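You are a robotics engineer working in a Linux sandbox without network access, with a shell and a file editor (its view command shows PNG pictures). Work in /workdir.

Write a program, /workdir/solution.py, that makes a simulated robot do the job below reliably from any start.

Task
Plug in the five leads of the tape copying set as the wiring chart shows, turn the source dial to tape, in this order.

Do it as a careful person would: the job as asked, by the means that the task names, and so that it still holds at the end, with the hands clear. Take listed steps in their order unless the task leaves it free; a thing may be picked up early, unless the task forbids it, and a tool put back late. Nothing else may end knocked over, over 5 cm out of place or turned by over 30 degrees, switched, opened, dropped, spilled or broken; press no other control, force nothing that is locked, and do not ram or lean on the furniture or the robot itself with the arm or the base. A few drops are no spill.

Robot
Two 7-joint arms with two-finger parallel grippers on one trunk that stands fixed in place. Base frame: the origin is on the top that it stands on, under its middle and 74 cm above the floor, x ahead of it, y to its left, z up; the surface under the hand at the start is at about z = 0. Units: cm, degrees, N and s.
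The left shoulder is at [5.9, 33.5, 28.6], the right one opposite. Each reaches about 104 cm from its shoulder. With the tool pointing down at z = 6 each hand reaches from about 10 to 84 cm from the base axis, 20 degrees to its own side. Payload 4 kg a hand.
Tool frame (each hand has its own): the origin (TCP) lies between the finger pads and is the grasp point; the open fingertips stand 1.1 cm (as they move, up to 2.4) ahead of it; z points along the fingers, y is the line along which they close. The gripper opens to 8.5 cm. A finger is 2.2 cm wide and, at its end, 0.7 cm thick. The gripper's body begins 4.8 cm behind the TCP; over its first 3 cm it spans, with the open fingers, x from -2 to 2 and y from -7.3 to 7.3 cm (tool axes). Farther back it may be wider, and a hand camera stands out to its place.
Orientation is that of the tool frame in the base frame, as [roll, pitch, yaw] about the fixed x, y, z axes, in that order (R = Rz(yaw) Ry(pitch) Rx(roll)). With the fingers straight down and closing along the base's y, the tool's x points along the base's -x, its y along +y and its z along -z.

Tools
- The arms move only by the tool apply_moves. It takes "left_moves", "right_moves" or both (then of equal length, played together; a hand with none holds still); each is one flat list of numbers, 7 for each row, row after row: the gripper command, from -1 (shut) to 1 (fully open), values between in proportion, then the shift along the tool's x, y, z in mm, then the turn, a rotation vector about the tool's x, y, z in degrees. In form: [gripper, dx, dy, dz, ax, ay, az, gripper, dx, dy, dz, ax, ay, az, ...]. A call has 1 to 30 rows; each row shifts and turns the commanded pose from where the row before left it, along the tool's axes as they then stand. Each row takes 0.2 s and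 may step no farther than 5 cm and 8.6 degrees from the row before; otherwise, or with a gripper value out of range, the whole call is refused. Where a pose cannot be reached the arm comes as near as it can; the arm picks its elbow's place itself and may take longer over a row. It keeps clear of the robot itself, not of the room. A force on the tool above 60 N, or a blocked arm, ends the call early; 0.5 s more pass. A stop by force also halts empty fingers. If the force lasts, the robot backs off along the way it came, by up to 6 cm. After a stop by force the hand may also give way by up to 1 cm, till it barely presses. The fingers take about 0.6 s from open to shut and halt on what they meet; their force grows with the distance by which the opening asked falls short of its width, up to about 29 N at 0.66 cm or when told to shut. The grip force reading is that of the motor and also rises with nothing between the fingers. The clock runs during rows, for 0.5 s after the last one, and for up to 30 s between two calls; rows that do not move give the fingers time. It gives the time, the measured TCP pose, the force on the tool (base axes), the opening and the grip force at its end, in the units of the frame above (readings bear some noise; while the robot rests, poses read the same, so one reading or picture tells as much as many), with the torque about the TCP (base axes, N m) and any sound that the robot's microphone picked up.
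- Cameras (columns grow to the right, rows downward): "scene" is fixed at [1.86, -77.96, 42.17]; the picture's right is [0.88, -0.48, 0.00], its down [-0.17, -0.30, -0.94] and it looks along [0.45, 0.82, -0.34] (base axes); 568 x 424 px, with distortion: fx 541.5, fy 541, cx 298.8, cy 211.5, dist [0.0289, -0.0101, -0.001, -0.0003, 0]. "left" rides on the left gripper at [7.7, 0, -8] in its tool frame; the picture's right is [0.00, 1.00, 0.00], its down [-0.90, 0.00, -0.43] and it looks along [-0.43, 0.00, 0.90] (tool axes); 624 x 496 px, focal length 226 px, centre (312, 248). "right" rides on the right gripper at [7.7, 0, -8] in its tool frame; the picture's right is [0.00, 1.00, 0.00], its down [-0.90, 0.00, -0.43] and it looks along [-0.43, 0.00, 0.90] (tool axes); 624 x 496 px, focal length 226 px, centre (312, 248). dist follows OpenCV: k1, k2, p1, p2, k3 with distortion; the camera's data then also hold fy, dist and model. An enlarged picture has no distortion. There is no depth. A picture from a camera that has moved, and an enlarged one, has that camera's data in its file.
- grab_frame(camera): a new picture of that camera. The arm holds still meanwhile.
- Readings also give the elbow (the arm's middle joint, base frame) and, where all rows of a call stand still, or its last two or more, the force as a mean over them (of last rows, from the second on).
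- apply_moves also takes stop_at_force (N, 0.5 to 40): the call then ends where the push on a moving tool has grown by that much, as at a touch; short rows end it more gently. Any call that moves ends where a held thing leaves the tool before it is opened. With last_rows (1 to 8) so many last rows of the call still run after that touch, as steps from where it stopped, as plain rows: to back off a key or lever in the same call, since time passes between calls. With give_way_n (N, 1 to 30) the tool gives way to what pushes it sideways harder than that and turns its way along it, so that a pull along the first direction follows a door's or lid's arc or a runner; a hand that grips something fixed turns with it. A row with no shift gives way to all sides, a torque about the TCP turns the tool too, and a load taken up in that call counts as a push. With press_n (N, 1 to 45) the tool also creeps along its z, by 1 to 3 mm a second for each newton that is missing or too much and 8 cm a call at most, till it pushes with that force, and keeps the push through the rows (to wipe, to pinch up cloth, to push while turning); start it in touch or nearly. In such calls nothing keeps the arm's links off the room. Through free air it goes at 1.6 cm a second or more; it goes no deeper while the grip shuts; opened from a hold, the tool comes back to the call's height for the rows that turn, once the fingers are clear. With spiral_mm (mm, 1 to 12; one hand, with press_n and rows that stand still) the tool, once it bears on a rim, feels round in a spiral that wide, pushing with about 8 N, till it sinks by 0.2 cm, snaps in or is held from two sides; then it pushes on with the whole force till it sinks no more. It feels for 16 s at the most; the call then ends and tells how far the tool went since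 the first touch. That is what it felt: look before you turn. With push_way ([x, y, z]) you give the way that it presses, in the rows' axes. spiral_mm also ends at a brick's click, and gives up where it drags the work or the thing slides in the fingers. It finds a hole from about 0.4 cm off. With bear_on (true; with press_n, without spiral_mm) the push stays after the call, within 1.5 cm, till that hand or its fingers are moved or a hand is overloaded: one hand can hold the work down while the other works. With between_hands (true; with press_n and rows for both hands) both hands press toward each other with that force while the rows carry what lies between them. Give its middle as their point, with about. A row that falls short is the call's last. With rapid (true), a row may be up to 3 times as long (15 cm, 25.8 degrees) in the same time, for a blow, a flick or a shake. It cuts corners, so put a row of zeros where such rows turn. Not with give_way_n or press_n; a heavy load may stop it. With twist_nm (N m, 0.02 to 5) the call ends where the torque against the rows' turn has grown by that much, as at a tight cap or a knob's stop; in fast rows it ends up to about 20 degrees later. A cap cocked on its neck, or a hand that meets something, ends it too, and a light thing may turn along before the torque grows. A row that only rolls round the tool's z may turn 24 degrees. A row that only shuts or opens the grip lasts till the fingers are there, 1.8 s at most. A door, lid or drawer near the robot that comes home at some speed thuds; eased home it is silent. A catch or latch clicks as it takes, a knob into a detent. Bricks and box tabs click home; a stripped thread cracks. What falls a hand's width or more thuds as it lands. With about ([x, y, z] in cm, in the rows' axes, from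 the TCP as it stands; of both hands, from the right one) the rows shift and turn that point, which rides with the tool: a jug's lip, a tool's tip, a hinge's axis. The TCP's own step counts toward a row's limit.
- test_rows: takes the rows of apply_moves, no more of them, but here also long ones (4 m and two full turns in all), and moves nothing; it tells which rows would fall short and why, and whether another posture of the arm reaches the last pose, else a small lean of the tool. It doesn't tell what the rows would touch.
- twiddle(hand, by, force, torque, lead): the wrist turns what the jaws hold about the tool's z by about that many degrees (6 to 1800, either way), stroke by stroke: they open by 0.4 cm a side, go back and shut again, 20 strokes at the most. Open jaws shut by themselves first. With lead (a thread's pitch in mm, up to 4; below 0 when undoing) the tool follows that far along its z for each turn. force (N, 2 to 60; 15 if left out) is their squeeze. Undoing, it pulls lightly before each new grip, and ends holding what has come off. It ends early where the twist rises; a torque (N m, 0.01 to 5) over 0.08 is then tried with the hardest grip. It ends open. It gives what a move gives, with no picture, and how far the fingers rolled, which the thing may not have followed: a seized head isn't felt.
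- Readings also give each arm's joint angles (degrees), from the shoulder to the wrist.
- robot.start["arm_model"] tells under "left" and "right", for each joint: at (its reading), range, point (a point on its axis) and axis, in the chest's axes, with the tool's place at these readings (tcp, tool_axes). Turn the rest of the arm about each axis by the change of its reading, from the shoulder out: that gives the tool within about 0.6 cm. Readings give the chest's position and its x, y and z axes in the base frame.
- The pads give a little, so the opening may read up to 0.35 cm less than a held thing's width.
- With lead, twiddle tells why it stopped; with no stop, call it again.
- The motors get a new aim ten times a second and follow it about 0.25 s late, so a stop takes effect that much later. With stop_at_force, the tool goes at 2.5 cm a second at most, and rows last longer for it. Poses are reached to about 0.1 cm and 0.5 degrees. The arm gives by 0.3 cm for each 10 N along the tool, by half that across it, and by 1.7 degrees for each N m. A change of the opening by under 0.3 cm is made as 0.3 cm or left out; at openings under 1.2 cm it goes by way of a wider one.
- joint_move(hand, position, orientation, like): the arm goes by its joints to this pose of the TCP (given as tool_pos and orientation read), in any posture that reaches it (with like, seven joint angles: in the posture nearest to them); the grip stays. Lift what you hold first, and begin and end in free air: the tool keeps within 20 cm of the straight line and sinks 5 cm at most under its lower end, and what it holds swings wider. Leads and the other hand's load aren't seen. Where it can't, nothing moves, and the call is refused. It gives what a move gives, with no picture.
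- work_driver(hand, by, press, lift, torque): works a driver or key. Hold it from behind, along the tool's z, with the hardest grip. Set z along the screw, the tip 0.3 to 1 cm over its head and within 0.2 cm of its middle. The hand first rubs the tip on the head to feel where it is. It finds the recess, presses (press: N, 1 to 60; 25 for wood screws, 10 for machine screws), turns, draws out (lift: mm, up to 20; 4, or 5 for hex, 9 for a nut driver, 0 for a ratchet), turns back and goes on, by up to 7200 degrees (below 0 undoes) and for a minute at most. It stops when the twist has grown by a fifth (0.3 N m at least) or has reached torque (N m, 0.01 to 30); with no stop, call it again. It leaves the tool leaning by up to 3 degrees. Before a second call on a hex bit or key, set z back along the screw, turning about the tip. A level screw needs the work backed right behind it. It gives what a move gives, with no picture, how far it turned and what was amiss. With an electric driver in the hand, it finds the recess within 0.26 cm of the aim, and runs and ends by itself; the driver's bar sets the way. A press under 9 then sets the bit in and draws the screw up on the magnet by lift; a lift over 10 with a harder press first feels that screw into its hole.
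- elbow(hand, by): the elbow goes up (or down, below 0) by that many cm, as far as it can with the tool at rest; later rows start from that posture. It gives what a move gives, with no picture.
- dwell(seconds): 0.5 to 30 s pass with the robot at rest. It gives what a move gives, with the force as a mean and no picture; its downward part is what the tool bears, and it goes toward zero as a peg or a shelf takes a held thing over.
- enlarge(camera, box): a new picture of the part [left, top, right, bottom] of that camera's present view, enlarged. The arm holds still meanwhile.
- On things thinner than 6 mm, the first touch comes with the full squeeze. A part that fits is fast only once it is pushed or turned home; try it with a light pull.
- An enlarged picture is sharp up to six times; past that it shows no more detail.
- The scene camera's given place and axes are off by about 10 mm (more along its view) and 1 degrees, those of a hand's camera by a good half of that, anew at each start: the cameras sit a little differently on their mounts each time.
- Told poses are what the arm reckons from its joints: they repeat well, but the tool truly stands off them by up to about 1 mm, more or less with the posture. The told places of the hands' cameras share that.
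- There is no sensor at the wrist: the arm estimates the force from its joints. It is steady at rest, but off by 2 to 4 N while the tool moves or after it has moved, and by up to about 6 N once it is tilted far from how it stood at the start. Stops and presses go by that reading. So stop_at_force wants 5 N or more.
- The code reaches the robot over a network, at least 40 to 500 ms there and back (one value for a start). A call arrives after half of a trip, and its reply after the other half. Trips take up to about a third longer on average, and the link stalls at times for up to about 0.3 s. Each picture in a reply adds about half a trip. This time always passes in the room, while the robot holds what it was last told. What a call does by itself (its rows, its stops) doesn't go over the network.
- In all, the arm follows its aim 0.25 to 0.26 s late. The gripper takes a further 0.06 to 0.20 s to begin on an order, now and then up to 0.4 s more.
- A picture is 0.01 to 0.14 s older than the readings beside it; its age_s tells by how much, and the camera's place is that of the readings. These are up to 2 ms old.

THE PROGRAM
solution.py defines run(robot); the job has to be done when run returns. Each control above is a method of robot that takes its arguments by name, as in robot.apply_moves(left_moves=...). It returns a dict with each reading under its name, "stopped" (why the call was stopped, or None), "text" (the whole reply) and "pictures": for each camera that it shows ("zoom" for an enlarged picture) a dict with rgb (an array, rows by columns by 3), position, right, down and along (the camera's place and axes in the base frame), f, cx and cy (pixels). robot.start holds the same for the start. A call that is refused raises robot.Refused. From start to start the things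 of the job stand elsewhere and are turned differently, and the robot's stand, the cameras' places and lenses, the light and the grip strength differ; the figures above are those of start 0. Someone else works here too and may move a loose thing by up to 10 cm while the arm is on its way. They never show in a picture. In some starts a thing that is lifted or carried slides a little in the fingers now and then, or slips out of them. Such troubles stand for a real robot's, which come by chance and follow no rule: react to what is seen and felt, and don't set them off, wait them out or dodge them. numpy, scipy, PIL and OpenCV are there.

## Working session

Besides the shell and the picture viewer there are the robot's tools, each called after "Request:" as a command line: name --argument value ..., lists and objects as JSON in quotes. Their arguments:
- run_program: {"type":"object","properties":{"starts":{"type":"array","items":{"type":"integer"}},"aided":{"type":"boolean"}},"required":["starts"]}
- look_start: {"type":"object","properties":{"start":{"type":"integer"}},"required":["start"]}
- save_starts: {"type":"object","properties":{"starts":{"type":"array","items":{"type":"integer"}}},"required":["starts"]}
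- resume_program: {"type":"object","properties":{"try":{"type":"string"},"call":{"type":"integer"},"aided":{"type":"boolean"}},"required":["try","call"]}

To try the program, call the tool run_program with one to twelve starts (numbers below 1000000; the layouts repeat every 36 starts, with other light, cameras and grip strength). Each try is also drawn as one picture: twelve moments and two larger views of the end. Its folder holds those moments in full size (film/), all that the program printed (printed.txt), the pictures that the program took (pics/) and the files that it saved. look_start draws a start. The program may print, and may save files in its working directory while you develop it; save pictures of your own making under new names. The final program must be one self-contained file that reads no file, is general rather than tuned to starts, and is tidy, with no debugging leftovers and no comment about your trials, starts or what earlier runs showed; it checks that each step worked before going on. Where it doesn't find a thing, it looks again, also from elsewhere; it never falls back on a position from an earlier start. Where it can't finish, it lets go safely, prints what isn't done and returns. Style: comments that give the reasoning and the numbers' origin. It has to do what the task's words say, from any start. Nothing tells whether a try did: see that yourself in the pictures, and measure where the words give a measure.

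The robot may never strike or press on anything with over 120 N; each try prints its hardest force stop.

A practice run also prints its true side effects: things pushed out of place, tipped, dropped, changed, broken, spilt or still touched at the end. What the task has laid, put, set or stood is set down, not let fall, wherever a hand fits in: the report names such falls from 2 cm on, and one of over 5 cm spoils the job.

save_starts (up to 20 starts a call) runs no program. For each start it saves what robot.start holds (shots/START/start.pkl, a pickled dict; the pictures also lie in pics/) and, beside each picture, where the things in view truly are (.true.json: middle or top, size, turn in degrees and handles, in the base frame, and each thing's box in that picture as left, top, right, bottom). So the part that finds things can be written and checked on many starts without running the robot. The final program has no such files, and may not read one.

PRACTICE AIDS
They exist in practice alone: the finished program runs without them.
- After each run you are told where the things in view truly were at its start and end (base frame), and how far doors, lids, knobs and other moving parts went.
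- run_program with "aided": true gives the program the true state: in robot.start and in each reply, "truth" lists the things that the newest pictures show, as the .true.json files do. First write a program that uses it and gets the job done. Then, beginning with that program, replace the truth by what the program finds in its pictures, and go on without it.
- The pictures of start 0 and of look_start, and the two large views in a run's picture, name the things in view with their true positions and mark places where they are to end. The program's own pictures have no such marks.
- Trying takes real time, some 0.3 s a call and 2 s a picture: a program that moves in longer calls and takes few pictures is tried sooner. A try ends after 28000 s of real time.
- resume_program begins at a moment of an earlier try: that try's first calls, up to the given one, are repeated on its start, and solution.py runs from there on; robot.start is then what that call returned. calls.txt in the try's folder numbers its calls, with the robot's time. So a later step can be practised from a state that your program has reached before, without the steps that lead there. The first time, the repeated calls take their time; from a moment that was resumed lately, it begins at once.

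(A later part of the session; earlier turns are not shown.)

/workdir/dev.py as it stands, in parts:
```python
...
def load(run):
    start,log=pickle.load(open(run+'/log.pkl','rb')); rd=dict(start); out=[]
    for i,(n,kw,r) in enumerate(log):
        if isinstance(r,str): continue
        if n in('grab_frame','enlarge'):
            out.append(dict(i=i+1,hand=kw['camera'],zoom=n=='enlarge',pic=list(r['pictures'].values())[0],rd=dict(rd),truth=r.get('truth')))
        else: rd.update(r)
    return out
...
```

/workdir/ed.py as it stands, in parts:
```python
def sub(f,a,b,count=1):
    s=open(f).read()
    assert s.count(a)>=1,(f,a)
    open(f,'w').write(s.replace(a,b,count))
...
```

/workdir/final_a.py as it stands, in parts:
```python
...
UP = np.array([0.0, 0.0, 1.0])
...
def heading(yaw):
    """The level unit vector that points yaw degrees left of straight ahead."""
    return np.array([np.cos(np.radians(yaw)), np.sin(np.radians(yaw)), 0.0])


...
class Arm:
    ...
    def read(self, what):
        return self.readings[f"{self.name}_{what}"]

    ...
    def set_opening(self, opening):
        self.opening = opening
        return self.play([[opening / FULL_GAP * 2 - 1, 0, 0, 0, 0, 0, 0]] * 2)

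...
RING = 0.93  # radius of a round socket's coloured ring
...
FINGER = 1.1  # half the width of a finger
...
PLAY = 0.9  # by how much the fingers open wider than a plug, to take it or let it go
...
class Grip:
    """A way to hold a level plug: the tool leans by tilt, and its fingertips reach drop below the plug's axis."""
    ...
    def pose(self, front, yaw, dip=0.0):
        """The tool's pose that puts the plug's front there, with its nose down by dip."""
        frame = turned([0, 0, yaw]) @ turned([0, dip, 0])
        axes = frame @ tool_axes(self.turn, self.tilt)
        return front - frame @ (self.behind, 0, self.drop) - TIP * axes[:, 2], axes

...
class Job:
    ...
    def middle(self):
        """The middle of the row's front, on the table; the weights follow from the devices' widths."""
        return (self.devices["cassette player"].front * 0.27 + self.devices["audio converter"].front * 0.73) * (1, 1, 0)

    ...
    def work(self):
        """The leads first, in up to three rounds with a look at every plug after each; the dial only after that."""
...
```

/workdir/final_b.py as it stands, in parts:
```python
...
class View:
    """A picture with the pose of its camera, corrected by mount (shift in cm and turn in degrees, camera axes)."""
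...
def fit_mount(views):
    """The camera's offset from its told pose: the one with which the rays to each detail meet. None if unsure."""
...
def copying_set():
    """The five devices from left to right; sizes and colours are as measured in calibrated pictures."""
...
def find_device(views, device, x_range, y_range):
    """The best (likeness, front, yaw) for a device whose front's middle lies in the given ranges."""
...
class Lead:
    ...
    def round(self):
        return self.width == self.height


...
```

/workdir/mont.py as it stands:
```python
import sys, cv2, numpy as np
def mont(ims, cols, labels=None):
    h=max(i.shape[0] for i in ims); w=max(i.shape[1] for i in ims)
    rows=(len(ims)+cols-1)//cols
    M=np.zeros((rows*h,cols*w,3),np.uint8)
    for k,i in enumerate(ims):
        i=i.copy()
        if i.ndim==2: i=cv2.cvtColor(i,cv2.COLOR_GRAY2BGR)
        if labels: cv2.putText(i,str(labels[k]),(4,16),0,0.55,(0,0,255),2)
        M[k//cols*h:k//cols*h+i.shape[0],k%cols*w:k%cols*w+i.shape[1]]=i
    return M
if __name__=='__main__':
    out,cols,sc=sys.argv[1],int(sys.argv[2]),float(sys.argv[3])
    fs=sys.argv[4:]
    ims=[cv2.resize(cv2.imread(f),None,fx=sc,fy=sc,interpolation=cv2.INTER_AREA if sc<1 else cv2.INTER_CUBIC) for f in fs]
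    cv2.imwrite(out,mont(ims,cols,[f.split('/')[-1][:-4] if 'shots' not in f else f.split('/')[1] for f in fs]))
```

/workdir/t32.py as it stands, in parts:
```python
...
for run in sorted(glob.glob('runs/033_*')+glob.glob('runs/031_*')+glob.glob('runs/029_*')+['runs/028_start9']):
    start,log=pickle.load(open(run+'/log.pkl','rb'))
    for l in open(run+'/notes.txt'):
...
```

Request:
run_program --starts '[9,0,1,2,3,5,7,8,10,14]' --aided true

```text
start 9: the program ran to its end; ended at 1519 s after 550 calls; force stops 0; side effects: none; picture: runs/041_start9/film.png
truly, at the start (base frame, cm): red lead middle [26.0, 27.7, 0.3]; red plug middle [37.8, 31.1, 0.6], turned -89.0 degrees; red plug middle [37.9, 24.7, 0.6], turned -89.0 degrees; yellow lead middle [26.8, 17.5, 0.3]; yellow plug middle [38.8, 18.2, 0.6], turned -102.0 degrees; yellow plug middle [37.5, 12.0, 0.6], turned -102.0 degrees; green lead middle [27.7, 3.9, 0.3]; green plug middle [39.8, 6.1, 0.6], turned -94.0 degrees; green plug middle [39.3, -0.3, 0.6], turned -94.0 degrees; white lead middle [27.9, -13.2, 0.3]; white plug middle [39.6, -9.5, 0.6], turned -87.0 degrees; white plug middle [39.9, -15.9, 0.6], turned -87.0 degrees; blue lead middle [20.5, -15.8, 0.4]; blue plug middle [32.5, -14.0, 0.5], turned -97.0 degrees; blue plug middle [31.6, -20.4, 0.5], turned -97.0 degrees; source dial middle [51.0, -7.0, 8.1], turned to 0.0 degrees (shut 0.0, open 120.0)
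truly, at the end (base frame, cm): red lead middle [26.0, 27.7, 0.3]; red plug middle [37.8, 31.1, 0.6], turned -89.0 degrees; red plug middle [37.9, 24.7, 0.6], turned -89.0 degrees; yellow lead middle [26.8, 17.5, 0.3]; yellow plug middle [38.8, 18.2, 0.6], turned -102.0 degrees; yellow plug middle [37.5, 12.0, 0.6], turned -102.0 degrees; green lead middle [27.7, 3.9, 0.3]; green plug middle [39.8, 6.1, 0.6], turned -94.0 degrees; green plug middle [39.3, -0.3, 0.6], turned -94.0 degrees; white lead middle [27.9, -13.2, 0.3]; white plug middle [39.6, -9.5, 0.6], turned -87.0 degrees; white plug middle [39.9, -15.9, 0.6], turned -87.0 degrees; blue lead middle [20.5, -15.8, 0.4]; blue plug middle [32.5, -14.0, 0.5], turned -97.0 degrees; blue plug middle [31.6, -20.4, 0.5], turned -97.0 degrees; source dial middle [53.0, -6.7, 8.1], turned to 0.0 degrees (shut 0.0, open 120.0)
truly, parts that move: source dial turns from 0 (shut) to 120 (open) degrees: 0 at the start, 0 to 0 on the way, 0 at the end
{('disk drive', 10): 108, ('small speaker', 18): 108, ('small speaker', 5): 108, ('disk drive', 4): 108, ('small speaker', 10): 72}

start 0: the program ran to its end; ended at 1553 s after 541 calls; force stops 0; side effects: none; picture: runs/041_start0/film.png
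truly, at the start (base frame, cm): red lead middle [22.2, 26.8, 0.3]; red plug middle [34.3, 28.5, 0.6], turned -97.0 degrees; red plug middle [33.6, 22.2, 0.6], turned -97.0 degrees; yellow lead middle [22.0, 9.1, 0.3]; yellow plug middle [32.3, 15.4, 0.6], turned -74.0 degrees; yellow plug middle [34.1, 9.2, 0.6], turned -74.0 degrees; green lead middle [23.7, 0.2, 0.3]; green plug middle [35.6, 3.3, 0.6], turned -90.0 degrees; green plug middle [35.6, -3.1, 0.6], turned -90.0 degrees; white lead middle [27.1, -20.0, 0.2]; white plug middle [37.9, -17.0, 0.6], turned -75.0 degrees; white plug middle [39.5, -23.2, 0.6], turned -75.0 degrees; blue lead middle [21.0, -26.3, 0.3]; blue plug middle [32.8, -23.9, 0.5], turned -94.0 degrees; blue plug middle [32.3, -30.3, 0.5], turned -94.0 degrees; source dial middle [50.8, -6.9, 8.1], turned to 0.0 degrees (shut 0.0, open 120.0)
truly, at the end (base frame, cm): red lead middle [22.2, 26.8, 0.3]; red plug middle [34.3, 28.5, 0.6], turned -97.0 degrees; red plug middle [33.6, 22.2, 0.6], turned -97.0 degrees; yellow lead middle [22.0, 9.1, 0.3]; yellow plug middle [32.3, 15.4, 0.6], turned -74.0 degrees; yellow plug middle [34.1, 9.2, 0.6], turned -74.0 degrees; green lead middle [23.7, 0.2, 0.3]; green plug middle [35.6, 3.3, 0.6], turned -90.0 degrees; green plug middle [35.6, -3.1, 0.6], turned -90.0 degrees; white lead middle [27.1, -20.0, 0.2]; white plug middle [37.9, -17.0, 0.6], turned -75.0 degrees; white plug middle [39.5, -23.2, 0.6], turned -75.0 degrees; blue lead middle [21.0, -26.3, 0.3]; blue plug middle [32.8, -23.9, 0.5], turned -94.0 degrees; blue plug middle [32.3, -30.3, 0.5], turned -94.0 degrees; source dial middle [53.0, -6.8, 8.1], turned to 0.0 degrees (shut 0.0, open 120.0)
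truly, parts that move: source dial turns from 0 (shut) to 120 (open) degrees: 0 at the start, 0 to 0 on the way, 0 at the end
{('disk drive', 4): 108, ('small speaker', 10): 108, ('disk drive', 10): 108, ('small speaker', 18): 108, ('small speaker', 5): 108}

start 1: the program ran to its end; ended at 1580 s after 546 calls; force stops 0; side effects: none; picture: runs/041_start1/film.png
truly, at the start (base frame, cm): red lead middle [29.2, 21.1, 0.3]; red plug middle [40.9, 25.0, 0.6], turned -87.0 degrees; red plug middle [41.2, 18.6, 0.6], turned -87.0 degrees; yellow lead middle [22.8, 7.1, 0.3]; yellow plug middle [32.9, 13.7, 0.6], turned -72.0 degrees; yellow plug middle [34.8, 7.6, 0.6], turned -72.0 degrees; green lead middle [25.3, -9.3, 0.3]; green plug middle [37.1, -5.9, 0.6], turned -89.0 degrees; green plug middle [37.2, -12.3, 0.6], turned -89.0 degrees; white lead middle [27.4, -28.4, 0.3]; white plug middle [37.8, -22.5, 0.6], turned -77.0 degrees; white plug middle [39.9, -28.4, 0.6], turned -75.0 degrees; blue lead middle [26.5, -30.9, 0.5]; blue plug middle [39.3, -33.0, 0.5], turned -109.0 degrees; blue plug middle [35.0, -38.1, 0.5], turned -109.0 degrees; source dial middle [51.3, -11.2, 8.1], turned to 0.0 degrees (shut 0.0, open 120.0)
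truly, at the end (base frame, cm): red lead middle [29.2, 21.1, 0.3]; red plug middle [40.9, 25.0, 0.6], turned -87.0 degrees; red plug middle [41.2, 18.6, 0.6], turned -87.0 degrees; yellow lead middle [22.8, 7.1, 0.3]; yellow plug middle [32.9, 13.7, 0.6], turned -72.0 degrees; yellow plug middle [34.8, 7.6, 0.6], turned -72.0 degrees; green lead middle [25.3, -9.3, 0.3]; green plug middle [37.1, -5.9, 0.6], turned -89.0 degrees; green plug middle [37.2, -12.3, 0.6], turned -89.0 degrees; white lead middle [27.4, -28.4, 0.3]; white plug middle [37.8, -22.5, 0.6], turned -77.0 degrees; white plug middle [39.9, -28.4, 0.6], turned -75.0 degrees; blue lead middle [26.5, -30.9, 0.5]; blue plug middle [39.3, -33.0, 0.5], turned -109.0 degrees; blue plug middle [35.0, -38.1, 0.5], turned -109.0 degrees; source dial middle [53.0, -11.3, 8.1], turned to 0.0 degrees (shut 0.0, open 120.0)
truly, parts that move: source dial turns from 0 (shut) to 120 (open) degrees: 0 at the start, 0 to 0 on the way, 0 at the end
{('small speaker', 18): 144, ('small speaker', 5): 108, ('disk drive', 4): 108, ('small speaker', 10): 108, ('disk drive', 10): 108}

start 2: the program ran to its end; ended at 1564 s after 546 calls; force stops 0; side effects: none; picture: runs/041_start2/film.png
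truly, at the start (base frame, cm): red lead middle [29.2, 31.4, 0.3]; red plug middle [41.2, 34.0, 0.6], turned -93.0 degrees; red plug middle [41.0, 27.6, 0.6], turned -93.0 degrees; yellow lead middle [22.8, 10.5, 0.4]; yellow plug middle [33.2, 15.7, 0.6], turned 124.0 degrees; yellow plug middle [32.9, 6.6, 0.6], turned 60.0 degrees; green lead middle [26.5, -2.7, 0.3]; green plug middle [37.8, 0.2, 0.6], turned -91.0 degrees; green plug middle [38.8, -7.0, 0.6], turned -102.0 degrees; white lead middle [31.0, -19.0, 0.3]; white plug middle [42.8, -19.1, 0.6], turned -99.0 degrees; white plug middle [41.8, -25.5, 0.6], turned -99.0 degrees; blue lead middle [19.2, -32.2, 0.3]; blue plug middle [26.8, -22.9, 0.5], turned -54.0 degrees; blue plug middle [30.6, -28.1, 0.5], turned -54.0 degrees; source dial middle [51.6, -6.4, 8.1], turned to 0.0 degrees (shut 0.0, open 120.0)
truly, at the end (base frame, cm): red lead middle [29.2, 31.4, 0.3]; red plug middle [41.2, 34.0, 0.6], turned -93.0 degrees; red plug middle [41.0, 27.6, 0.6], turned -93.0 degrees; yellow lead middle [22.8, 10.5, 0.4]; yellow plug middle [33.2, 15.7, 0.6], turned 124.0 degrees; yellow plug middle [32.9, 6.6, 0.6], turned 60.0 degrees; green lead middle [26.5, -2.7, 0.3]; green plug middle [37.8, 0.2, 0.6], turned -91.0 degrees; green plug middle [38.8, -7.0, 0.6], turned -102.0 degrees; white lead middle [31.0, -19.0, 0.3]; white plug middle [42.8, -19.1, 0.6], turned -99.0 degrees; white plug middle [41.8, -25.5, 0.6], turned -99.0 degrees; blue lead middle [19.2, -32.2, 0.3]; blue plug middle [26.8, -22.9, 0.5], turned -54.0 degrees; blue plug middle [30.6, -28.1, 0.5], turned -54.0 degrees; source dial middle [53.0, -6.3, 8.1], turned to 0.0 degrees (shut 0.0, open 120.0)
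truly, parts that move: source dial turns from 0 (shut) to 120 (open) degrees: 0 at the start, 0 to 0 on the way, 0 at the end
{('small speaker', 10): 144, ('disk drive', 10): 144, ('small speaker', 18): 108, ('small speaker', 5): 108, ('disk drive', 4): 108}

start 3: the program ran to its end; ended at 1542 s after 512 calls; force stops 0; side effects: none; picture: runs/041_start3/film.png
truly, at the start (base frame, cm): red lead middle [20.8, 22.1, 0.4]; red plug middle [32.7, 25.2, 0.6], turned -90.0 degrees; red plug middle [32.6, 18.9, 0.6], turned -91.0 degrees; yellow lead middle [27.3, 18.6, 0.3]; yellow plug middle [39.1, 21.3, 0.6], turned -92.0 degrees; yellow plug middle [38.8, 14.9, 0.6], turned -92.0 degrees; green lead middle [24.7, 4.0, 0.3]; green plug middle [35.8, 9.5, 0.6], turned -78.0 degrees; green plug middle [37.0, 3.3, 0.6], turned -78.0 degrees; white lead middle [22.5, -10.8, 0.3]; white plug middle [32.9, -4.2, 0.6], turned -73.0 degrees; white plug middle [34.8, -10.3, 0.6], turned -73.0 degrees; blue lead middle [20.1, -24.3, 0.3]; blue plug middle [29.2, -16.4, 0.5], turned -65.0 degrees; blue plug middle [32.0, -22.2, 0.5], turned -65.0 degrees; source dial middle [51.2, -1.6, 8.1], turned to 0.0 degrees (shut 0.0, open 120.0)
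truly, at the end (base frame, cm): red lead middle [20.8, 22.1, 0.4]; red plug middle [32.7, 25.2, 0.6], turned -90.0 degrees; red plug middle [32.6, 18.9, 0.6], turned -91.0 degrees; yellow lead middle [27.3, 18.6, 0.3]; yellow plug middle [39.1, 21.3, 0.6], turned -92.0 degrees; yellow plug middle [38.8, 14.9, 0.6], turned -92.0 degrees; green lead middle [24.7, 4.0, 0.3]; green plug middle [35.8, 9.5, 0.6], turned -78.0 degrees; green plug middle [37.0, 3.3, 0.6], turned -78.0 degrees; white lead middle [22.5, -10.8, 0.3]; white plug middle [32.9, -4.2, 0.6], turned -73.0 degrees; white plug middle [34.8, -10.3, 0.6], turned -73.0 degrees; blue lead middle [20.1, -24.3, 0.3]; blue plug middle [29.2, -16.4, 0.5], turned -65.0 degrees; blue plug middle [32.0, -22.2, 0.5], turned -65.0 degrees; source dial middle [53.0, -1.7, 8.1], turned to 0.0 degrees (shut 0.0, open 120.0)
truly, parts that move: source dial turns from 0 (shut) to 120 (open) degrees: 0 at the start, 0 to 0 on the way, 0 at the end
{('small speaker', 18): 108, ('small speaker', 5): 108, ('disk drive', 4): 108, ('small speaker', 10): 108, ('disk drive', 10): 72}

start 5: the program ran to its end; ended at 1520 s after 561 calls; force stops 1, the hardest at 60 N; side effects: none; picture: runs/041_start5/film.png
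truly, at the start (base frame, cm): red lead middle [19.4, 13.7, 0.3]; red plug middle [30.8, 18.5, 0.6], turned -82.0 degrees; red plug middle [31.6, 12.1, 0.6], turned -82.0 degrees; yellow lead middle [24.9, 1.2, 0.3]; yellow plug middle [35.8, 6.4, 0.6], turned -80.0 degrees; yellow plug middle [36.9, 0.2, 0.6], turned -80.0 degrees; green lead middle [26.2, -17.7, 0.3]; green plug middle [36.7, -11.2, 0.6], turned -72.0 degrees; green plug middle [38.5, -17.3, 0.6], turned -77.0 degrees; white lead middle [23.7, -21.6, 0.4]; white plug middle [36.6, -23.9, 0.6], turned -107.0 degrees; white plug middle [31.7, -30.4, 0.6], turned -120.0 degrees; blue lead middle [23.0, -34.0, 0.3]; blue plug middle [35.0, -35.3, 0.5], turned -112.0 degrees; blue plug middle [32.6, -41.3, 0.5], turned -112.0 degrees; source dial middle [52.8, -18.1, 8.1], turned to 0.0 degrees (shut 0.0, open 120.0)
truly, at the end (base frame, cm): red lead middle [19.4, 13.7, 0.3]; red plug middle [30.8, 18.5, 0.6], turned -82.0 degrees; red plug middle [31.6, 12.1, 0.6], turned -82.0 degrees; yellow lead middle [24.9, 1.2, 0.3]; yellow plug middle [35.8, 6.4, 0.6], turned -80.0 degrees; yellow plug middle [36.9, 0.2, 0.6], turned -80.0 degrees; green lead middle [26.2, -17.7, 0.3]; green plug middle [36.7, -11.2, 0.6], turned -72.0 degrees; green plug middle [38.5, -17.3, 0.6], turned -77.0 degrees; white lead middle [23.7, -21.6, 0.4]; white plug middle [36.6, -23.9, 0.6], turned -107.0 degrees; white plug middle [31.7, -30.4, 0.6], turned -120.0 degrees; blue lead middle [23.0, -34.0, 0.3]; blue plug middle [35.0, -35.3, 0.5], turned -112.0 degrees; blue plug middle [32.6, -41.3, 0.5], turned -112.0 degrees; source dial middle [53.0, -18.1, 8.1], turned to 0.0 degrees (shut 0.0, open 120.0)
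truly, parts that move: source dial turns from 0 (shut) to 120 (open) degrees: 0 at the start, 0 to 0 on the way, 0 at the end
{('small speaker', 18): 108, ('small speaker', 5): 108, ('disk drive', 4): 108, ('small speaker', 10): 108, ('disk drive', 10): 108}

start 7: the program ran to its end; ended at 1536 s after 571 calls; force stops 0; side effects: none; picture: runs/041_start7/film.png
truly, at the start (base frame, cm): red lead middle [28.2, 40.8, 0.3]; red plug middle [40.4, 42.4, 0.6], turned -97.0 degrees; red plug middle [39.6, 36.1, 0.6], turned -97.0 degrees; yellow lead middle [29.0, 15.8, 0.4]; yellow plug middle [38.5, 23.7, 0.6], turned -64.0 degrees; yellow plug middle [40.6, 17.8, 0.6], turned -68.0 degrees; green lead middle [23.0, 7.4, 0.4]; green plug middle [35.0, 7.3, 0.6], turned -108.0 degrees; green plug middle [33.9, 1.2, 0.6], turned -103.0 degrees; white lead middle [26.3, -12.7, 0.3]; white plug middle [37.1, -6.8, 0.6], turned -77.0 degrees; white plug middle [38.6, -13.1, 0.6], turned -77.0 degrees; blue lead middle [26.1, -23.4, 0.3]; blue plug middle [37.5, -19.5, 0.5], turned -87.0 degrees; blue plug middle [37.9, -25.9, 0.5], turned -87.0 degrees; source dial middle [52.6, -2.9, 8.1], turned to 0.0 degrees (shut 0.0, open 120.0)
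truly, at the end (base frame, cm): red lead middle [28.2, 40.8, 0.3]; red plug middle [40.4, 42.4, 0.6], turned -97.0 degrees; red plug middle [39.6, 36.1, 0.6], turned -97.0 degrees; yellow lead middle [29.0, 15.8, 0.4]; yellow plug middle [38.5, 23.7, 0.6], turned -64.0 degrees; yellow plug middle [40.6, 17.8, 0.6], turned -68.0 degrees; green lead middle [23.0, 7.4, 0.4]; green plug middle [35.0, 7.3, 0.6], turned -108.0 degrees; green plug middle [33.9, 1.2, 0.6], turned -103.0 degrees; white lead middle [26.3, -12.7, 0.3]; white plug middle [37.1, -6.8, 0.6], turned -77.0 degrees; white plug middle [38.6, -13.1, 0.6], turned -77.0 degrees; blue lead middle [26.1, -23.4, 0.3]; blue plug middle [37.5, -19.5, 0.5], turned -87.0 degrees; blue plug middle [37.9, -25.9, 0.5], turned -87.0 degrees; source dial middle [53.0, -2.9, 8.1], turned to 0.0 degrees (shut 0.0, open 120.0)
truly, parts that move: source dial turns from 0 (shut) to 120 (open) degrees: 0 at the start, 0 to 0 on the way, 0 at the end
{('disk drive', 10): 144, ('small speaker', 18): 108, ('small speaker', 5): 108, ('disk drive', 4): 108, ('small speaker', 10): 108}

start 8: the program ran to its end; ended at 1521 s after 556 calls; force stops 0; side effects: none; picture: runs/041_start8/film.png
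truly, at the start (base frame, cm): red lead middle [23.3, 33.8, 0.3]; red plug middle [35.5, 32.2, 0.6], turned -112.0 degrees; red plug middle [33.0, 26.3, 0.6], turned -112.0 degrees; yellow lead middle [26.9, 21.7, 0.3]; yellow plug middle [38.2, 17.4, 0.6], turned -126.0 degrees; yellow plug middle [34.4, 12.2, 0.6], turned -126.0 degrees; green lead middle [25.8, -1.1, 0.4]; green plug middle [35.6, 6.5, 0.6], turned -62.0 degrees; green plug middle [37.9, 0.7, 0.6], turned -70.0 degrees; white lead middle [23.9, -2.1, 0.5]; white plug middle [36.2, -6.5, 0.6], turned -119.0 degrees; white plug middle [30.7, -11.6, 0.6], turned -129.0 degrees; blue lead middle [28.4, -23.1, 0.3]; blue plug middle [40.4, -24.7, 0.5], turned -113.0 degrees; blue plug middle [37.8, -30.6, 0.5], turned -113.0 degrees; source dial middle [52.9, -7.0, 8.1], turned to 0.0 degrees (shut 0.0, open 120.0)
truly, at the end (base frame, cm): red lead middle [23.3, 33.8, 0.3]; red plug middle [35.5, 32.2, 0.6], turned -112.0 degrees; red plug middle [33.0, 26.3, 0.6], turned -112.0 degrees; yellow lead middle [26.9, 21.7, 0.3]; yellow plug middle [38.2, 17.4, 0.6], turned -126.0 degrees; yellow plug middle [34.4, 12.2, 0.6], turned -126.0 degrees; green lead middle [25.8, -1.1, 0.4]; green plug middle [35.6, 6.5, 0.6], turned -62.0 degrees; green plug middle [37.9, 0.7, 0.6], turned -70.0 degrees; white lead middle [23.9, -2.1, 0.5]; white plug middle [36.2, -6.5, 0.6], turned -119.0 degrees; white plug middle [30.7, -11.6, 0.6], turned -129.0 degrees; blue lead middle [28.4, -23.1, 0.3]; blue plug middle [40.4, -24.7, 0.5], turned -113.0 degrees; blue plug middle [37.8, -30.6, 0.5], turned -113.0 degrees; source dial middle [53.0, -7.0, 8.1], turned to 0.0 degrees (shut 0.0, open 120.0)
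truly, parts that move: source dial turns from 0 (shut) to 120 (open) degrees: 0 at the start, 0 to 0 on the way, 0 at the end
{('small speaker', 18): 144, ('small speaker', 5): 108, ('disk drive', 4): 108, ('small speaker', 10): 108, ('disk drive', 10): 108}

start 10: the program ran to its end; ended at 1543 s after 555 calls; force stops 0; side effects: none; picture: runs/041_start10/film.png
truly, at the start (base frame, cm): red lead middle [26.1, 29.7, 0.3]; red plug middle [38.4, 30.4, 0.6], turned -102.0 degrees; red plug middle [37.0, 24.1, 0.6], turned -102.0 degrees; yellow lead middle [21.8, 11.3, 0.3]; yellow plug middle [32.2, 17.5, 0.6], turned -74.0 degrees; yellow plug middle [33.9, 11.4, 0.6], turned -74.0 degrees; green lead middle [28.4, 1.3, 0.3]; green plug middle [40.7, 1.9, 0.6], turned -102.0 degrees; green plug middle [39.3, -4.4, 0.6], turned -102.0 degrees; white lead middle [27.3, -16.4, 0.3]; white plug middle [37.2, -9.2, 0.6], turned -69.0 degrees; white plug middle [39.5, -15.1, 0.6], turned -69.0 degrees; blue lead middle [24.1, -33.0, 0.3]; blue plug middle [34.3, -26.6, 0.5], turned -74.0 degrees; blue plug middle [36.2, -32.8, 0.5], turned -74.0 degrees; source dial middle [52.2, -6.5, 8.1], turned to 0.0 degrees (shut 0.0, open 120.0)
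truly, at the end (base frame, cm): red lead middle [26.1, 29.7, 0.3]; red plug middle [38.4, 30.4, 0.6], turned -102.0 degrees; red plug middle [37.0, 24.1, 0.6], turned -102.0 degrees; yellow lead middle [21.8, 11.3, 0.3]; yellow plug middle [32.2, 17.5, 0.6], turned -74.0 degrees; yellow plug middle [33.9, 11.4, 0.6], turned -74.0 degrees; green lead middle [28.4, 1.3, 0.3]; green plug middle [40.7, 1.9, 0.6], turned -102.0 degrees; green plug middle [39.3, -4.4, 0.6], turned -102.0 degrees; white lead middle [27.3, -16.4, 0.3]; white plug middle [37.2, -9.2, 0.6], turned -69.0 degrees; white plug middle [39.5, -15.1, 0.6], turned -69.0 degrees; blue lead middle [24.1, -33.0, 0.3]; blue plug middle [34.3, -26.6, 0.5], turned -74.0 degrees; blue plug middle [36.2, -32.8, 0.5], turned -74.0 degrees; source dial middle [53.0, -6.3, 8.1], turned to 0.0 degrees (shut 0.0, open 120.0)
truly, parts that move: source dial turns from 0 (shut) to 120 (open) degrees: 0 at the start, 0 to 0 on the way, 0 at the end
{('small speaker', 18): 144, ('small speaker', 5): 108, ('disk drive', 4): 108, ('small speaker', 10): 108, ('disk drive', 10): 108}

start 14: the program ran to its end; ended at 1562 s after 562 calls; force stops 0; side effects: none; picture: runs/041_start14/film.png
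truly, at the start (base frame, cm): red lead middle [21.9, 31.3, 0.3]; red plug middle [33.8, 28.3, 0.6], turned -119.0 degrees; red plug middle [30.7, 22.7, 0.6], turned -119.0 degrees; yellow lead middle [26.7, 13.3, 0.3]; yellow plug middle [38.9, 14.1, 0.6], turned -101.0 degrees; yellow plug middle [37.2, 7.8, 0.7], turned -98.0 degrees; green lead middle [29.7, 5.4, 0.3]; green plug middle [41.6, 2.8, 0.6], turned -116.0 degrees; green plug middle [38.8, -3.0, 0.6], turned -119.0 degrees; white lead middle [25.1, -9.7, 0.3]; white plug middle [36.9, -13.2, 0.6], turned -121.0 degrees; white plug middle [33.6, -18.7, 0.6], turned -121.0 degrees; blue lead middle [30.2, -30.9, 0.3]; blue plug middle [41.4, -26.5, 0.5], turned -84.0 degrees; blue plug middle [42.1, -32.8, 0.5], turned -84.0 degrees; source dial middle [52.9, -7.0, 8.1], turned to 0.0 degrees (shut 0.0, open 120.0)
truly, at the end (base frame, cm): red lead middle [21.9, 31.3, 0.3]; red plug middle [33.8, 28.3, 0.6], turned -119.0 degrees; red plug middle [30.7, 22.7, 0.6], turned -119.0 degrees; yellow lead middle [26.7, 13.3, 0.3]; yellow plug middle [38.9, 14.1, 0.6], turned -101.0 degrees; yellow plug middle [37.2, 7.8, 0.7], turned -98.0 degrees; green lead middle [29.7, 5.4, 0.3]; green plug middle [41.6, 2.8, 0.6], turned -116.0 degrees; green plug middle [38.8, -3.0, 0.6], turned -119.0 degrees; white lead middle [25.1, -9.7, 0.3]; white plug middle [36.9, -13.2, 0.6], turned -121.0 degrees; white plug middle [33.6, -18.7, 0.6], turned -121.0 degrees; blue lead middle [30.2, -30.9, 0.3]; blue plug middle [41.4, -26.5, 0.5], turned -84.0 degrees; blue plug middle [42.1, -32.8, 0.5], turned -84.0 degrees; source dial middle [53.0, -7.0, 8.1], turned to 0.0 degrees (shut 0.0, open 120.0)
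truly, parts that move: source dial turns from 0 (shut) to 120 (open) degrees: 0 at the start, 0 to 0 on the way, 0 at the end
{('small speaker', 18): 144, ('small speaker', 5): 144, ('disk drive', 4): 108, ('small speaker', 10): 108, ('disk drive', 10): 108}
```

```bash
cd /workdir; cp final_a.py solution.py; cat ed.py; cat mkfinal.py; grep -n "def nudge" -A 16 src/g_job.py; grep -n "def settle" -A 36 src/g_job.py; grep -n "def measure" -A 28 src/g_job.py; diff final_a.py final_b.py
```

```text
def sub(f,a,b,count=1):
    s=open(f).read()
    assert s.count(a)>=1,(f,a)
    open(f,'w').write(s.replace(a,b,count))
def between(f,a,b,new):
    s=open(f).read(); i=s.index(a); j=s.index(b,i+1) if b else len(s)
    open(f,'w').write(s[:i]+new+s[j:])
A,B,C,D,E_,F,G=['/workdir/src/'+n for n in ('a_base.py','b_arm.py','c_calib.py','d_devices.py','e_leads.py','f_grip.py','g_job.py')]
import glob, re, ast
def body(d):
    text = ''.join(open(f).read() for f in sorted(glob.glob(d + '/[a-m]_*.py')))
    return re.sub(r'(?m)^ *note\(.*\)\n', '', text)
def shape(text):
    tree = ast.parse(text)
    for n in ast.walk(tree):
        if isinstance(n, (ast.FunctionDef, ast.ClassDef, ast.Module)) and ast.get_docstring(n) is not None:
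            n.body = n.body[1:] or [ast.Pass()]
    return ast.dump(tree)
text = open('head.txt').read() + body('src')
open('solution.py', 'w').write(text)
print('same code as src_031:', shape(text) == shape(body('src_031')), '| lines', text.count('\n'), '| longest', max(map(len, text.split('\n'))))
tree = ast.parse(text)
loads = {n.id for n in ast.walk(tree) if isinstance(n, ast.Name) and isinstance(n.ctx, ast.Load)} | {n.attr for n in ast.walk(tree) if isinstance(n, ast.Attribute) and isinstance(n.ctx, ast.Load)}
for n in ast.walk(tree):
    if isinstance(n, (ast.FunctionDef, ast.ClassDef)) and n.name not in loads and n.name not in ('run', '__init__'): print('unused', n.name)
    if isinstance(n, ast.FunctionDef):
        used = {m.id for m in ast.walk(n) if isinstance(m, ast.Name) and isinstance(m.ctx, ast.Load)}
        for v in {m.id for m in ast.walk(n) if isinstance(m, ast.Name) and isinstance(m.ctx, ast.Store)} | {a.arg for a in n.args.args}:
            if v not in used and v not in ('_', 'self'): print('unused local', n.name, v)
    if isinstance(n, ast.Attribute) and isinstance(n.ctx, ast.Store) and n.attr not in loads: print('unused attr', n.attr)
for n in tree.body:
    if isinstance(n, ast.Assign):
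        for m in ast.walk(n.targets[0]):
            if isinstance(m, ast.Name) and m.id not in loads: print('unused global', m.id)
292:    def nudge(self, device, left, slant=0.0, distance=5.0):
293-        """Push on a device's front with the fingertips, so far left of its middle. Returns how far it went."""
294-        arm, ahead, way = self.arm, heading(device.yaw), heading(device.yaw + slant)
295-        touch, axes = Grip(10, 0.5, FINGER).pose(device.front + left * heading(device.yaw + 90), device.yaw)
296-        run_up = 1.0 / (way @ ahead)
297-        place = touch - run_up * way
298-        arm.travel((place + 4 * UP, axes), (place, axes), (place + 3 * way, axes))
299-        opening = 0.0 if left else 0.7  # in the middle is a socket; shut, the fingers are narrow enough to catch in it
300-        if arm.opening != opening:
301-            arm.set_opening(opening)
302-        arm.move((place, axes), step=1.0, stop_at_force=10)
303-        arm.push(way, run_up + distance, 24, step=0.12)  # the devices slide at 9 to 22 N
304-        gone = (arm.place - touch) @ way
305-        note('nudged', device.name, 'at %.1f slant %.0f gone %.1f' % (left, slant, gone))
306-        arm.play(arm.rows([(arm.place - 1.2 * ahead, axes), (arm.place - 1.2 * ahead + 4 * UP, axes)]))
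307-        return gone
308-
316:    def settle(self, device, label):
317-        """Slide a device squarely against the batten behind it, which then holds it against the push of a plug.
318-
319-        A device that touches the batten with one corner only would swing round under that push and jam the plug."""
320-        width = device.size[0]
321-        for rounds in range(6):
322-            self.measure(device, label, 18 if device.name in self.settled else 24)
323-            if rounds and width > 10:
324-                self.settled[device.name] = dataclasses.replace(device)
325-            gap, skew = self.stand_off(device) if self.settled else (np.inf, device.yaw)
326-            side = np.copysign(1, skew)  # the side that is further from the batten
327-            if device.plugged or rounds == 5 or (gap < 0.6 and abs(skew) < 2):
328-                return
329-            if width > 10:
330-                # 5.9 cm from the middle is between two sockets, and there a push leaves the other end about where it is.
331-                gone = [self.nudge(device, 5.9 * side * way) for way in (1, -1, 1)]
332-                device.front = device.front + np.mean(gone[1:]) * heading(device.yaw)
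333-                continue
334-            if gap > 0.4 + width / 2 * np.sin(np.radians(abs(skew))):
335-                device.front = device.front + self.nudge(device, 0.0, distance=min(gap + 0.6, 5.0)) * heading(device.yaw)
336-            if abs(skew) >= 2:
337-                # Pushed near a front corner, the box turns about a point 6 cm back on its other side; the finger follows.
338-                turn, lever = np.clip(skew, -12, 12), width - 1.3
339-                slant = side * np.degrees(np.arctan2(6, lever)) - turn / 2
340-                gone = self.nudge(device, side * (width / 2 - 1.3), slant, np.hypot(6, lever) * np.radians(abs(turn)) + 0.5)
341-                device.front = device.front + 0.8 * gone * heading(device.yaw + slant)
342-                device.yaw -= turn
343-
344-    def pick_up(self, plan, route):
345-        """Look at a plan's plug from near by and shut the fingers on it. Returns the plug and the grip as it came out.
346-
347-        route gives, for a plug and a grip, the poses that are to follow; nothing is taken unless they are in reach."""
348-        self.take_over(plan.arm)
349-        arm = plan.arm
350-        self.failed.append(plan)  # until it has worked
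351-        plug = self.look_closely(plan.plug, plan.plug.yaw + plan.grip.turn)
352-        note('plug', plug.front, 'yaw %.0f dip %.0f' % (plug.yaw, plug.dip))
159:    def measure(self, device, label, distance=18):
160-        """Bring a device's pose up to date, exactly at one of its sockets."""
161-        arm, spread = self.arm, np.array([-3.0, 3.0])
162-        for lost in (False, True):
163-            if lost:
164-                self.find(device, device.front)
165-            self.view_from(device.socket(label), device.yaw + np.array([0, 10, -10]) * arm.side, distance)
166-            likeness, front, yaw = find_device([arm.look(device.front, 1.6 if len(device.sockets) > 1 else 3)], device,
167-                                               device.front[0] + spread, device.front[1] + spread)
168-            if likeness > 0.33:
169-                break
170-        else:
171-            raise Trouble(f"the {device.name} was not found")
172-        device.front, device.yaw = front, yaw
173-        views = [arm.look(device.socket(label), 5)]
174-        self.view_from(device.socket(label), device.yaw + np.array([35, -35, 20, -20]) * arm.side, distance)
175-        views.append(arm.look(device.socket(label), 5))
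176-        centre, yaw, share = fit_socket(views, label, device.socket(label), device.yaw)
177-        note('socket', device.name, label, centre, 'yaw %.1f pattern %.1f like %.2f share %.2f' % (yaw, device.yaw, likeness, share))
178-        if share < 0.6:
179-            raise Trouble(f"the socket {label} of the {device.name} could not be made out")
180-        device.yaw = yaw
181-        device.front = device.front + (centre - device.socket(label)) * (1, 1, 0)
182-
183-    def table_map(self, views, x_range, y_range, cell, height=0.6, hidden=()):
184-        """A map without the devices and the plugs in their sockets."""
185-        hidden = [*hidden, *(device.corners() for device in self.placed)]
186-        box = np.array(list(itertools.product((-BODY - RELIEF, 0), (-1.5, 1.5), (-0.8, 0.8))))
187-        for device in self.placed:
1070c1070
<         """Push on a device's front with the shut fingers, so far left of its middle. Returns how far it went."""
---
>         """Push on a device's front with the fingertips, so far left of its middle. Returns how far it went."""
1076,1077c1076,1078
<         if arm.opening > 0:
<             arm.set_opening(0.0)
---
>         opening = 0.0 if left else 0.7  # in the middle is a socket; shut, the fingers are narrow enough to catch in it
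>         if arm.opening != opening:
>             arm.set_opening(opening)
```

```bash
cd /workdir; grep -n "note(" src/b_arm.py src/g_job.py | cut -c1-210; grep -h -i -E "drive|enter|home" runs/031_start61/notes.txt | head -24; ls -d runs/02[89]_* runs/031_* runs/033_* | wc -l
```

```text
src/b_arm.py:111:            note('   step', (self.place - start) @ turned([0, 0, yaw_and_tilt(self.axes)[0]]), self.read("contact_force"), self.snapped or '', stopped or '')
src/g_job.py:77:                note('TROUBLE', step.__name__, repr(trouble))
src/g_job.py:177:        note('socket', device.name, label, centre, 'yaw %.1f pattern %.1f like %.2f share %.2f' % (yaw, device.yaw, likeness, share))
src/g_job.py:258:        note('in socket', end, ((socket - plug.front) @ turned([0, 0, device.yaw]))[:2], 'yaw %.1f like %.2f' % (plug.yaw - device.yaw, plug.likeness))
src/g_job.py:305:        note('nudged', device.name, 'at %.1f slant %.0f gone %.1f' % (left, slant, gone))
src/g_job.py:352:        note('plug', plug.front, 'yaw %.0f dip %.0f' % (plug.yaw, plug.dip))
src/g_job.py:368:        note('picked gap %.2f high %.2f grip %.1f' % (gap, high, arm.read('grasp_force')))
src/g_job.py:407:        note('ASIDE', lead.colour, plan.arm.name, plan.grip, 'cost %.1f' % plan.cost, 'upper', [round(table.uppermost(plug)) for plug in plugs], plugs.index(plan.plug))
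src/g_job.py:466:        note('RELAY', lead.colour, plan.arm.name, plan.grip, plan.plug.front, 'yaw %.0f to' % plan.plug.yaw, spot.front, spot.yaw, 'cost %.1f of %d' % (cost, len(choices)))
src/g_job.py:489:        note('held %.2f gap %.2f' % (shift, arm.read("finger_gap")))
src/g_job.py:509:            note('pushed short %.2f higher %.2f' % (short, higher), arm.read('contact_force'), arm.snapped)
src/g_job.py:536:        note('DONE' if arm.snapped else 'STARTED', plan.end, arm.read('contact_force'), (arm.place - grip.pose(socket, device.yaw)[0]) @ turned([0, 0, device.yaw]))
src/g_job.py:565:        note('regrip tilt', tilt, arm.name, arm.read('finger_gap'))
src/g_job.py:570:            note('DONE' if arm.snapped else 'STARTED', end, arm.read('contact_force'))
src/g_job.py:594:            note('dial gap', arm.read('finger_gap'), arm.name, arm.read('contact_force'))
src/g_job.py:596:            note('turned', arm.read('orientation'), arm.read('moment'), arm.read('contact_force'))
src/g_job.py:612:        note('converter', front, yaw, likeness)
src/g_job.py:668:        note('PLAN', plan.arm.name, lead.colour, plan.end, plan.grip.tilt, 'cost %.1f' % plan.cost)
180 socket disk drive DATA [ 45.73 -22.69   3.78] yaw -1.8 pattern 0.0 like 0.80 share 1.00
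185 nudged disk drive at 0.0 slant 0 gone 1.4
194 socket disk drive DATA [ 46.98 -22.79   3.69] yaw -1.8 pattern -1.8 like 0.82 share 1.00
532 PLAN left blue ('disk drive', 'DATA') 9 cost 1.1
543 socket disk drive DATA [ 46.97 -22.85   3.61] yaw -2.1 pattern -1.8 like 0.81 share 1.00
548 nudged disk drive at -1.7 slant -51 gone 0.5
557 socket disk drive DATA [ 46.99 -22.97   3.63] yaw -1.4 pattern -0.0 like 0.87 share 1.00
574 DONE ('disk drive', 'DATA') [-1.1, 1.4, -0.3] [-0.2  -0.08  0.04]
675 in socket ('disk drive', 'DATA') [0.03 0.  ] yaw 0.0 like 0.98
37
```

```bash
cd /workdir; cat > t33.py <<'EOF'
from dev import *
import json
def pic(run, name):
    d = json.load(open(f'{run}/pics/{name}.json')); d['rgb'] = cv2.imread(f'{run}/pics/{name}.png')[..., ::-1]; return d
run = 'runs/034_start9'
views = [View(pic(run, n + '_left'), np.zeros(6)) for n in '009 012 014 016 019 021 024 026'.split()]
mount = fit_mount(views); print(mount)
player = copying_set()['cassette player']; player.front = np.array([47., 16.6, 3.6]); player.yaw = 2.5
for name in ('044_zoom', '075_zoom'):
    v = View(pic(run, name), mount)
    x = 44.4 if name[1] == '4' else 47
    for s in (3, 10):
        t = time.time(); print(name, s, find_device([v], player, x + np.array([-3, 3]), 16.6 + np.array([-s, s])), round(time.time() - t, 2))
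EOF
python3 t33.py
```

```text
[ 0.28  0.13  0.96  0.1  -0.15 -0.76]
044_zoom 3 (0.8625701069831848, array([44.4, 16.6,  3.6]), 3.0) 0.07
044_zoom 10 (0.8625701069831848, array([44.4, 16.6,  3.6]), 3.0) 0.1
075_zoom 3 (0.37781238555908203, array([45.2, 19.6,  3.6]), 5.0) 0.07
075_zoom 10 (0.8588603138923645, array([45.6, 11.6,  3.6]), 3.0) 0.1
```

```bash
cd /workdir; cat > t34.py <<'EOF'
import glob, re, numpy as np
rows = []
for f in sorted(glob.glob('runs/02[89]_*/notes.txt') + glob.glob('runs/031_*/notes.txt') + glob.glob('runs/033_*/notes.txt')):
    tilt = short = None; steps = []
    for l in open(f):
        if ' PLAN ' in l: tilt = int(re.search(r'\) (\d+) cost', l).group(1)); short = None; steps = []
        m = re.search(r'pushed short (\S+)', l)
        if m: short = float(m.group(1)); steps = []
        m = re.search(r'step \[\s*(\S+)', l)
        if m: steps.append(float(m.group(1)))
        if (' DONE ' in l or ' STARTED ' in l) and short is not None:
            rows.append((f.split('/')[1], re.search(r"\((.*?)\)", l).group(1), tilt, 'DONE' in l, round(max(steps + [0]) - short, 2), len(steps), sum(s - short > 0.5 for s in steps)))
            short = None
over = np.array([r[4] for r in rows]); print(len(rows), np.percentile(over, [5, 50, 90, 95, 99]).round(2))
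print('tilts', np.unique([r[2] for r in rows], return_counts=True))
for r in rows:
    if r[4] > 0.42 or not r[3]: print(r)
EOF
python3 t34.py
```

```text
369 [-0.25  0.01  0.2   0.28  0.53]
tilts (array([ 3,  6,  9, 12, 15, 18]), array([ 30,  51, 261,   5,   4,  18]))
('028_start3', "'audio converter', 'IN L'", 9, True, 0.46, 0, 0)
('028_start7', "'cassette player', 'PLAY L'", 9, False, 0.84, 24, 17)
('028_start7', "'audio converter', 'IN L'", 9, True, 0.43, 5, 0)
('029_start47', "'audio converter', 'IN L'", 9, True, 0.54, 7, 1)
('029_start50', "'small speaker', 'IN'", 6, True, 0.44, 10, 0)
('029_start57', "'battery pack', '9V OUT'", 9, True, 0.52, 5, 1)
('031_start36', "'cassette player', 'PLAY L'", 9, True, 0.71, 6, 1)
('031_start46', "'cassette player', 'PLAY L'", 9, True, 0.63, 12, 1)
('031_start48', "'battery pack', '9V OUT'", 9, False, -0.19, 24, 0)
('031_start59', "'battery pack', '9V OUT'", 18, False, 0.32, 24, 0)
('031_start60', "'battery pack', '9V OUT'", 6, True, 0.52, 7, 1)
('031_start69', "'disk drive', 'DATA'", 18, False, -0.01, 15, 0)
```

```bash
cd /workdir; cp -r src src_034; python3 - <<'EOF'
from ed import *
sub(G, '''        """Push on a device's front with the fingertips, so far left of its middle. Returns how far it went."""
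        arm, ahead, way = self.arm, heading(device.yaw), heading(device.yaw + slant)
        touch, axes = Grip(10, 0.5, FINGER).pose(device.front + left * heading(device.yaw + 90), device.yaw)
''', '''        """Push on a device's front with the shut fingers, so far left of its middle. Returns how far it went."""
        arm, ahead, way = self.arm, heading(device.yaw), heading(device.yaw + slant)
        # The fingertips bear on the plain part of the front, just above the sockets' rings.
        point = device.front + left * heading(device.yaw + 90) + (RING + 0.3) * UP
        touch, axes = Grip(10, 0.0, FINGER).pose(point, device.yaw)
''')
sub(G, '''        opening = 0.0 if left else 0.7  # in the middle is a socket; shut, the fingers are narrow enough to catch in it
        if arm.opening != opening:
            arm.set_opening(opening)
''', '''        if arm.opening > 0:
            arm.set_opening(0.0)
''')
sub(G, '''# 5.9 cm from the middle is between two sockets, and there a push leaves the other end about where it is.''',
       '''# A push 5.9 cm from the middle of a long box leaves its other end about where it is.''')
sub(G, '''        arm, spread = self.arm, np.array([-3.0, 3.0])
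        for lost in (False, True):
''', '''        arm, spread = self.arm, np.array([-3.0, 3.0])
        # The player's REC and PLAY sockets look alike and are 8 cm apart: a long row is matched over more than that.
        sideways = 4 * spread if len(device.sockets) - len(device.plugged) > 3 else spread
        for lost in (False, True):
''')
sub(G, '''device.front[0] + spread, device.front[1] + spread)
            if likeness > 0.33''', '''device.front[0] + spread, device.front[1] + sideways)
            if likeness > 0.33''')
EOF
python3 mkfinal.py; diff final_a.py solution.py; grep -h " socket " runs/031_*/notes.txt runs/029_*/notes.txt | grep -E "cassette|converter" | grep -v "in socket" | awk '{print $(NF-2)}' | sort -n | awk '{a[NR]=$1} END{print NR, a[1], a[int(NR*.02)], a[int(NR*.1)], a[int(NR*.5)]}'; cat mk.sh; cat src/rec.py | head -50
```

```text
same code as src_031: False | lines 1488 | longest 128
940a941,942
>         # The player's REC and PLAY sockets look alike and are 8 cm apart: a long row is matched over more than that.
>         sideways = 4 * spread if len(device.sockets) - len(device.plugged) > 3 else spread
946c948
<                                                device.front[0] + spread, device.front[1] + spread)
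---
>                                                device.front[0] + spread, device.front[1] + sideways)
1072c1074,1076
<         touch, axes = Grip(10, 0.5, FINGER).pose(device.front + left * heading(device.yaw + 90), device.yaw)
---
>         # The fingertips bear on the plain part of the front, just above the sockets' rings.
>         point = device.front + left * heading(device.yaw + 90) + (RING + 0.3) * UP
>         touch, axes = Grip(10, 0.0, FINGER).pose(point, device.yaw)
1105c1109
<                 # 5.9 cm from the middle is between two sockets, and there a push leaves the other end about where it is.
---
>                 # A push 5.9 cm from the middle of a long box leaves its other end about where it is.
292 0.37 0.45 0.73 0.82
#!/bin/sh
cd /workdir && cat src/[a-m]_*.py src/rec.py src/${1:-x_dev}.py > solution.py && python3 -m py_compile solution.py


class Recorder:
    def __init__(self, robot):
        self._robot, self.start, self.Refused, self.log = robot, robot.start, robot.Refused, []
    def __getattr__(self, name):
        f = getattr(self._robot, name)
        def call(**kw):
            try:
                r = f(**kw)
            except self.Refused as e:
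                self.log.append((name, kw, str(e))); raise
            self.log.append((name, kw, dict(r)))
            return r
        return call
    def save(self):
        import pickle
        pickle.dump((dict(self.start), self.log), open('log.pkl', 'wb'))
```

```bash
cd /workdir; cat > t35.py <<'EOF'
import pickle, sys, numpy as np
g = {}; exec(compile(open('final_a.py').read(), 'final_a', 'exec'), g)
class Replay:
    class Refused(Exception): pass
    def __init__(s, run): s.start, s.log = pickle.load(open(run + '/log.pkl', 'rb')); s.i = 0
    def __getattr__(s, name):
        def call(**kw):
            n, _, r = s.log[s.i]; s.log[s.i] = None; s.i += 1
            if n != name: raise KeyboardInterrupt(f'diverged at {s.i}')
            if isinstance(r, str): raise s.Refused(r)
            return r
        return call
plain = g['find_device']; seen = []
def both(views, device, xr, yr):
    a = plain(views, device, xr, yr)
    if len(views) == 1 and len(device.sockets) - len(device.plugged) > 3:
        b = plain(views, device, xr, np.mean(yr) + np.array([-12., 12.]))
        seen.append((round(a[0], 2), round(b[0], 2), round(float(np.linalg.norm(a[1] - b[1])), 2)))
    return a
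g['find_device'] = both
for run in sys.argv[1:]:
    seen.clear()
    try: g['Job'](Replay(run)).work()
    except BaseException as e: print('  ', repr(e))
    print(run, len(seen), 'least', min(seen), 'differing', [s for s in seen if s[2] > 0.3], flush=True)
EOF
R=$(ls -d runs/031_*); (timeout 560 python3 t35.py $(echo $R | cut -d' ' -f1-6) > v/r1.txt 2>&1 &  timeout 560 python3 t35.py $(echo $R | cut -d' ' -f7-12) > v/r2.txt 2>&1; wait); cat v/r1.txt v/r2.txt
```

```text
runs/031_start36 8 least (0.59, 0.59, 0.0) differing []
runs/031_start46 8 least (0.74, 0.74, 0.0) differing []
runs/031_start48 7 least (0.81, 0.81, 0.0) differing []
runs/031_start53 8 least (0.75, 0.75, 0.0) differing []
runs/031_start54 7 least (0.79, 0.79, 0.0) differing []
runs/031_start59 7 least (0.79, 0.79, 0.0) differing []
runs/031_start60 8 least (0.74, 0.74, 0.0) differing []
runs/031_start61 8 least (0.76, 0.76, 0.0) differing []
runs/031_start66 8 least (0.76, 0.76, 0.0) differing []
runs/031_start67 7 least (0.8, 0.8, 0.0) differing []
runs/031_start69 8 least (0.75, 0.75, 0.0) differing []
runs/031_start71 8 least (0.76, 0.76, 0.0) differing []
```

```bash
cd /workdir; python3 mkfinal.py; cp solution.py final_c.py; ./mk.sh; cat brief.sh
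```

```text
same code as src_031: False | lines 1488 | longest 128
#!/bin/sh
for r in "$@"; do echo "== $r"; grep -E "TROUBLE|RELAY|ASIDE|STARTED|Error|Trouble" runs/$r/notes.txt | sed -E 's/Grip\(tilt=([-0-9]+), drop=[^,]*, behind=([0-9.]+), turn=([0-9]+)\)/t\1 b\2 r\3/; s/TROUBLE next_plug/T/' | cut -c1-140; done
```

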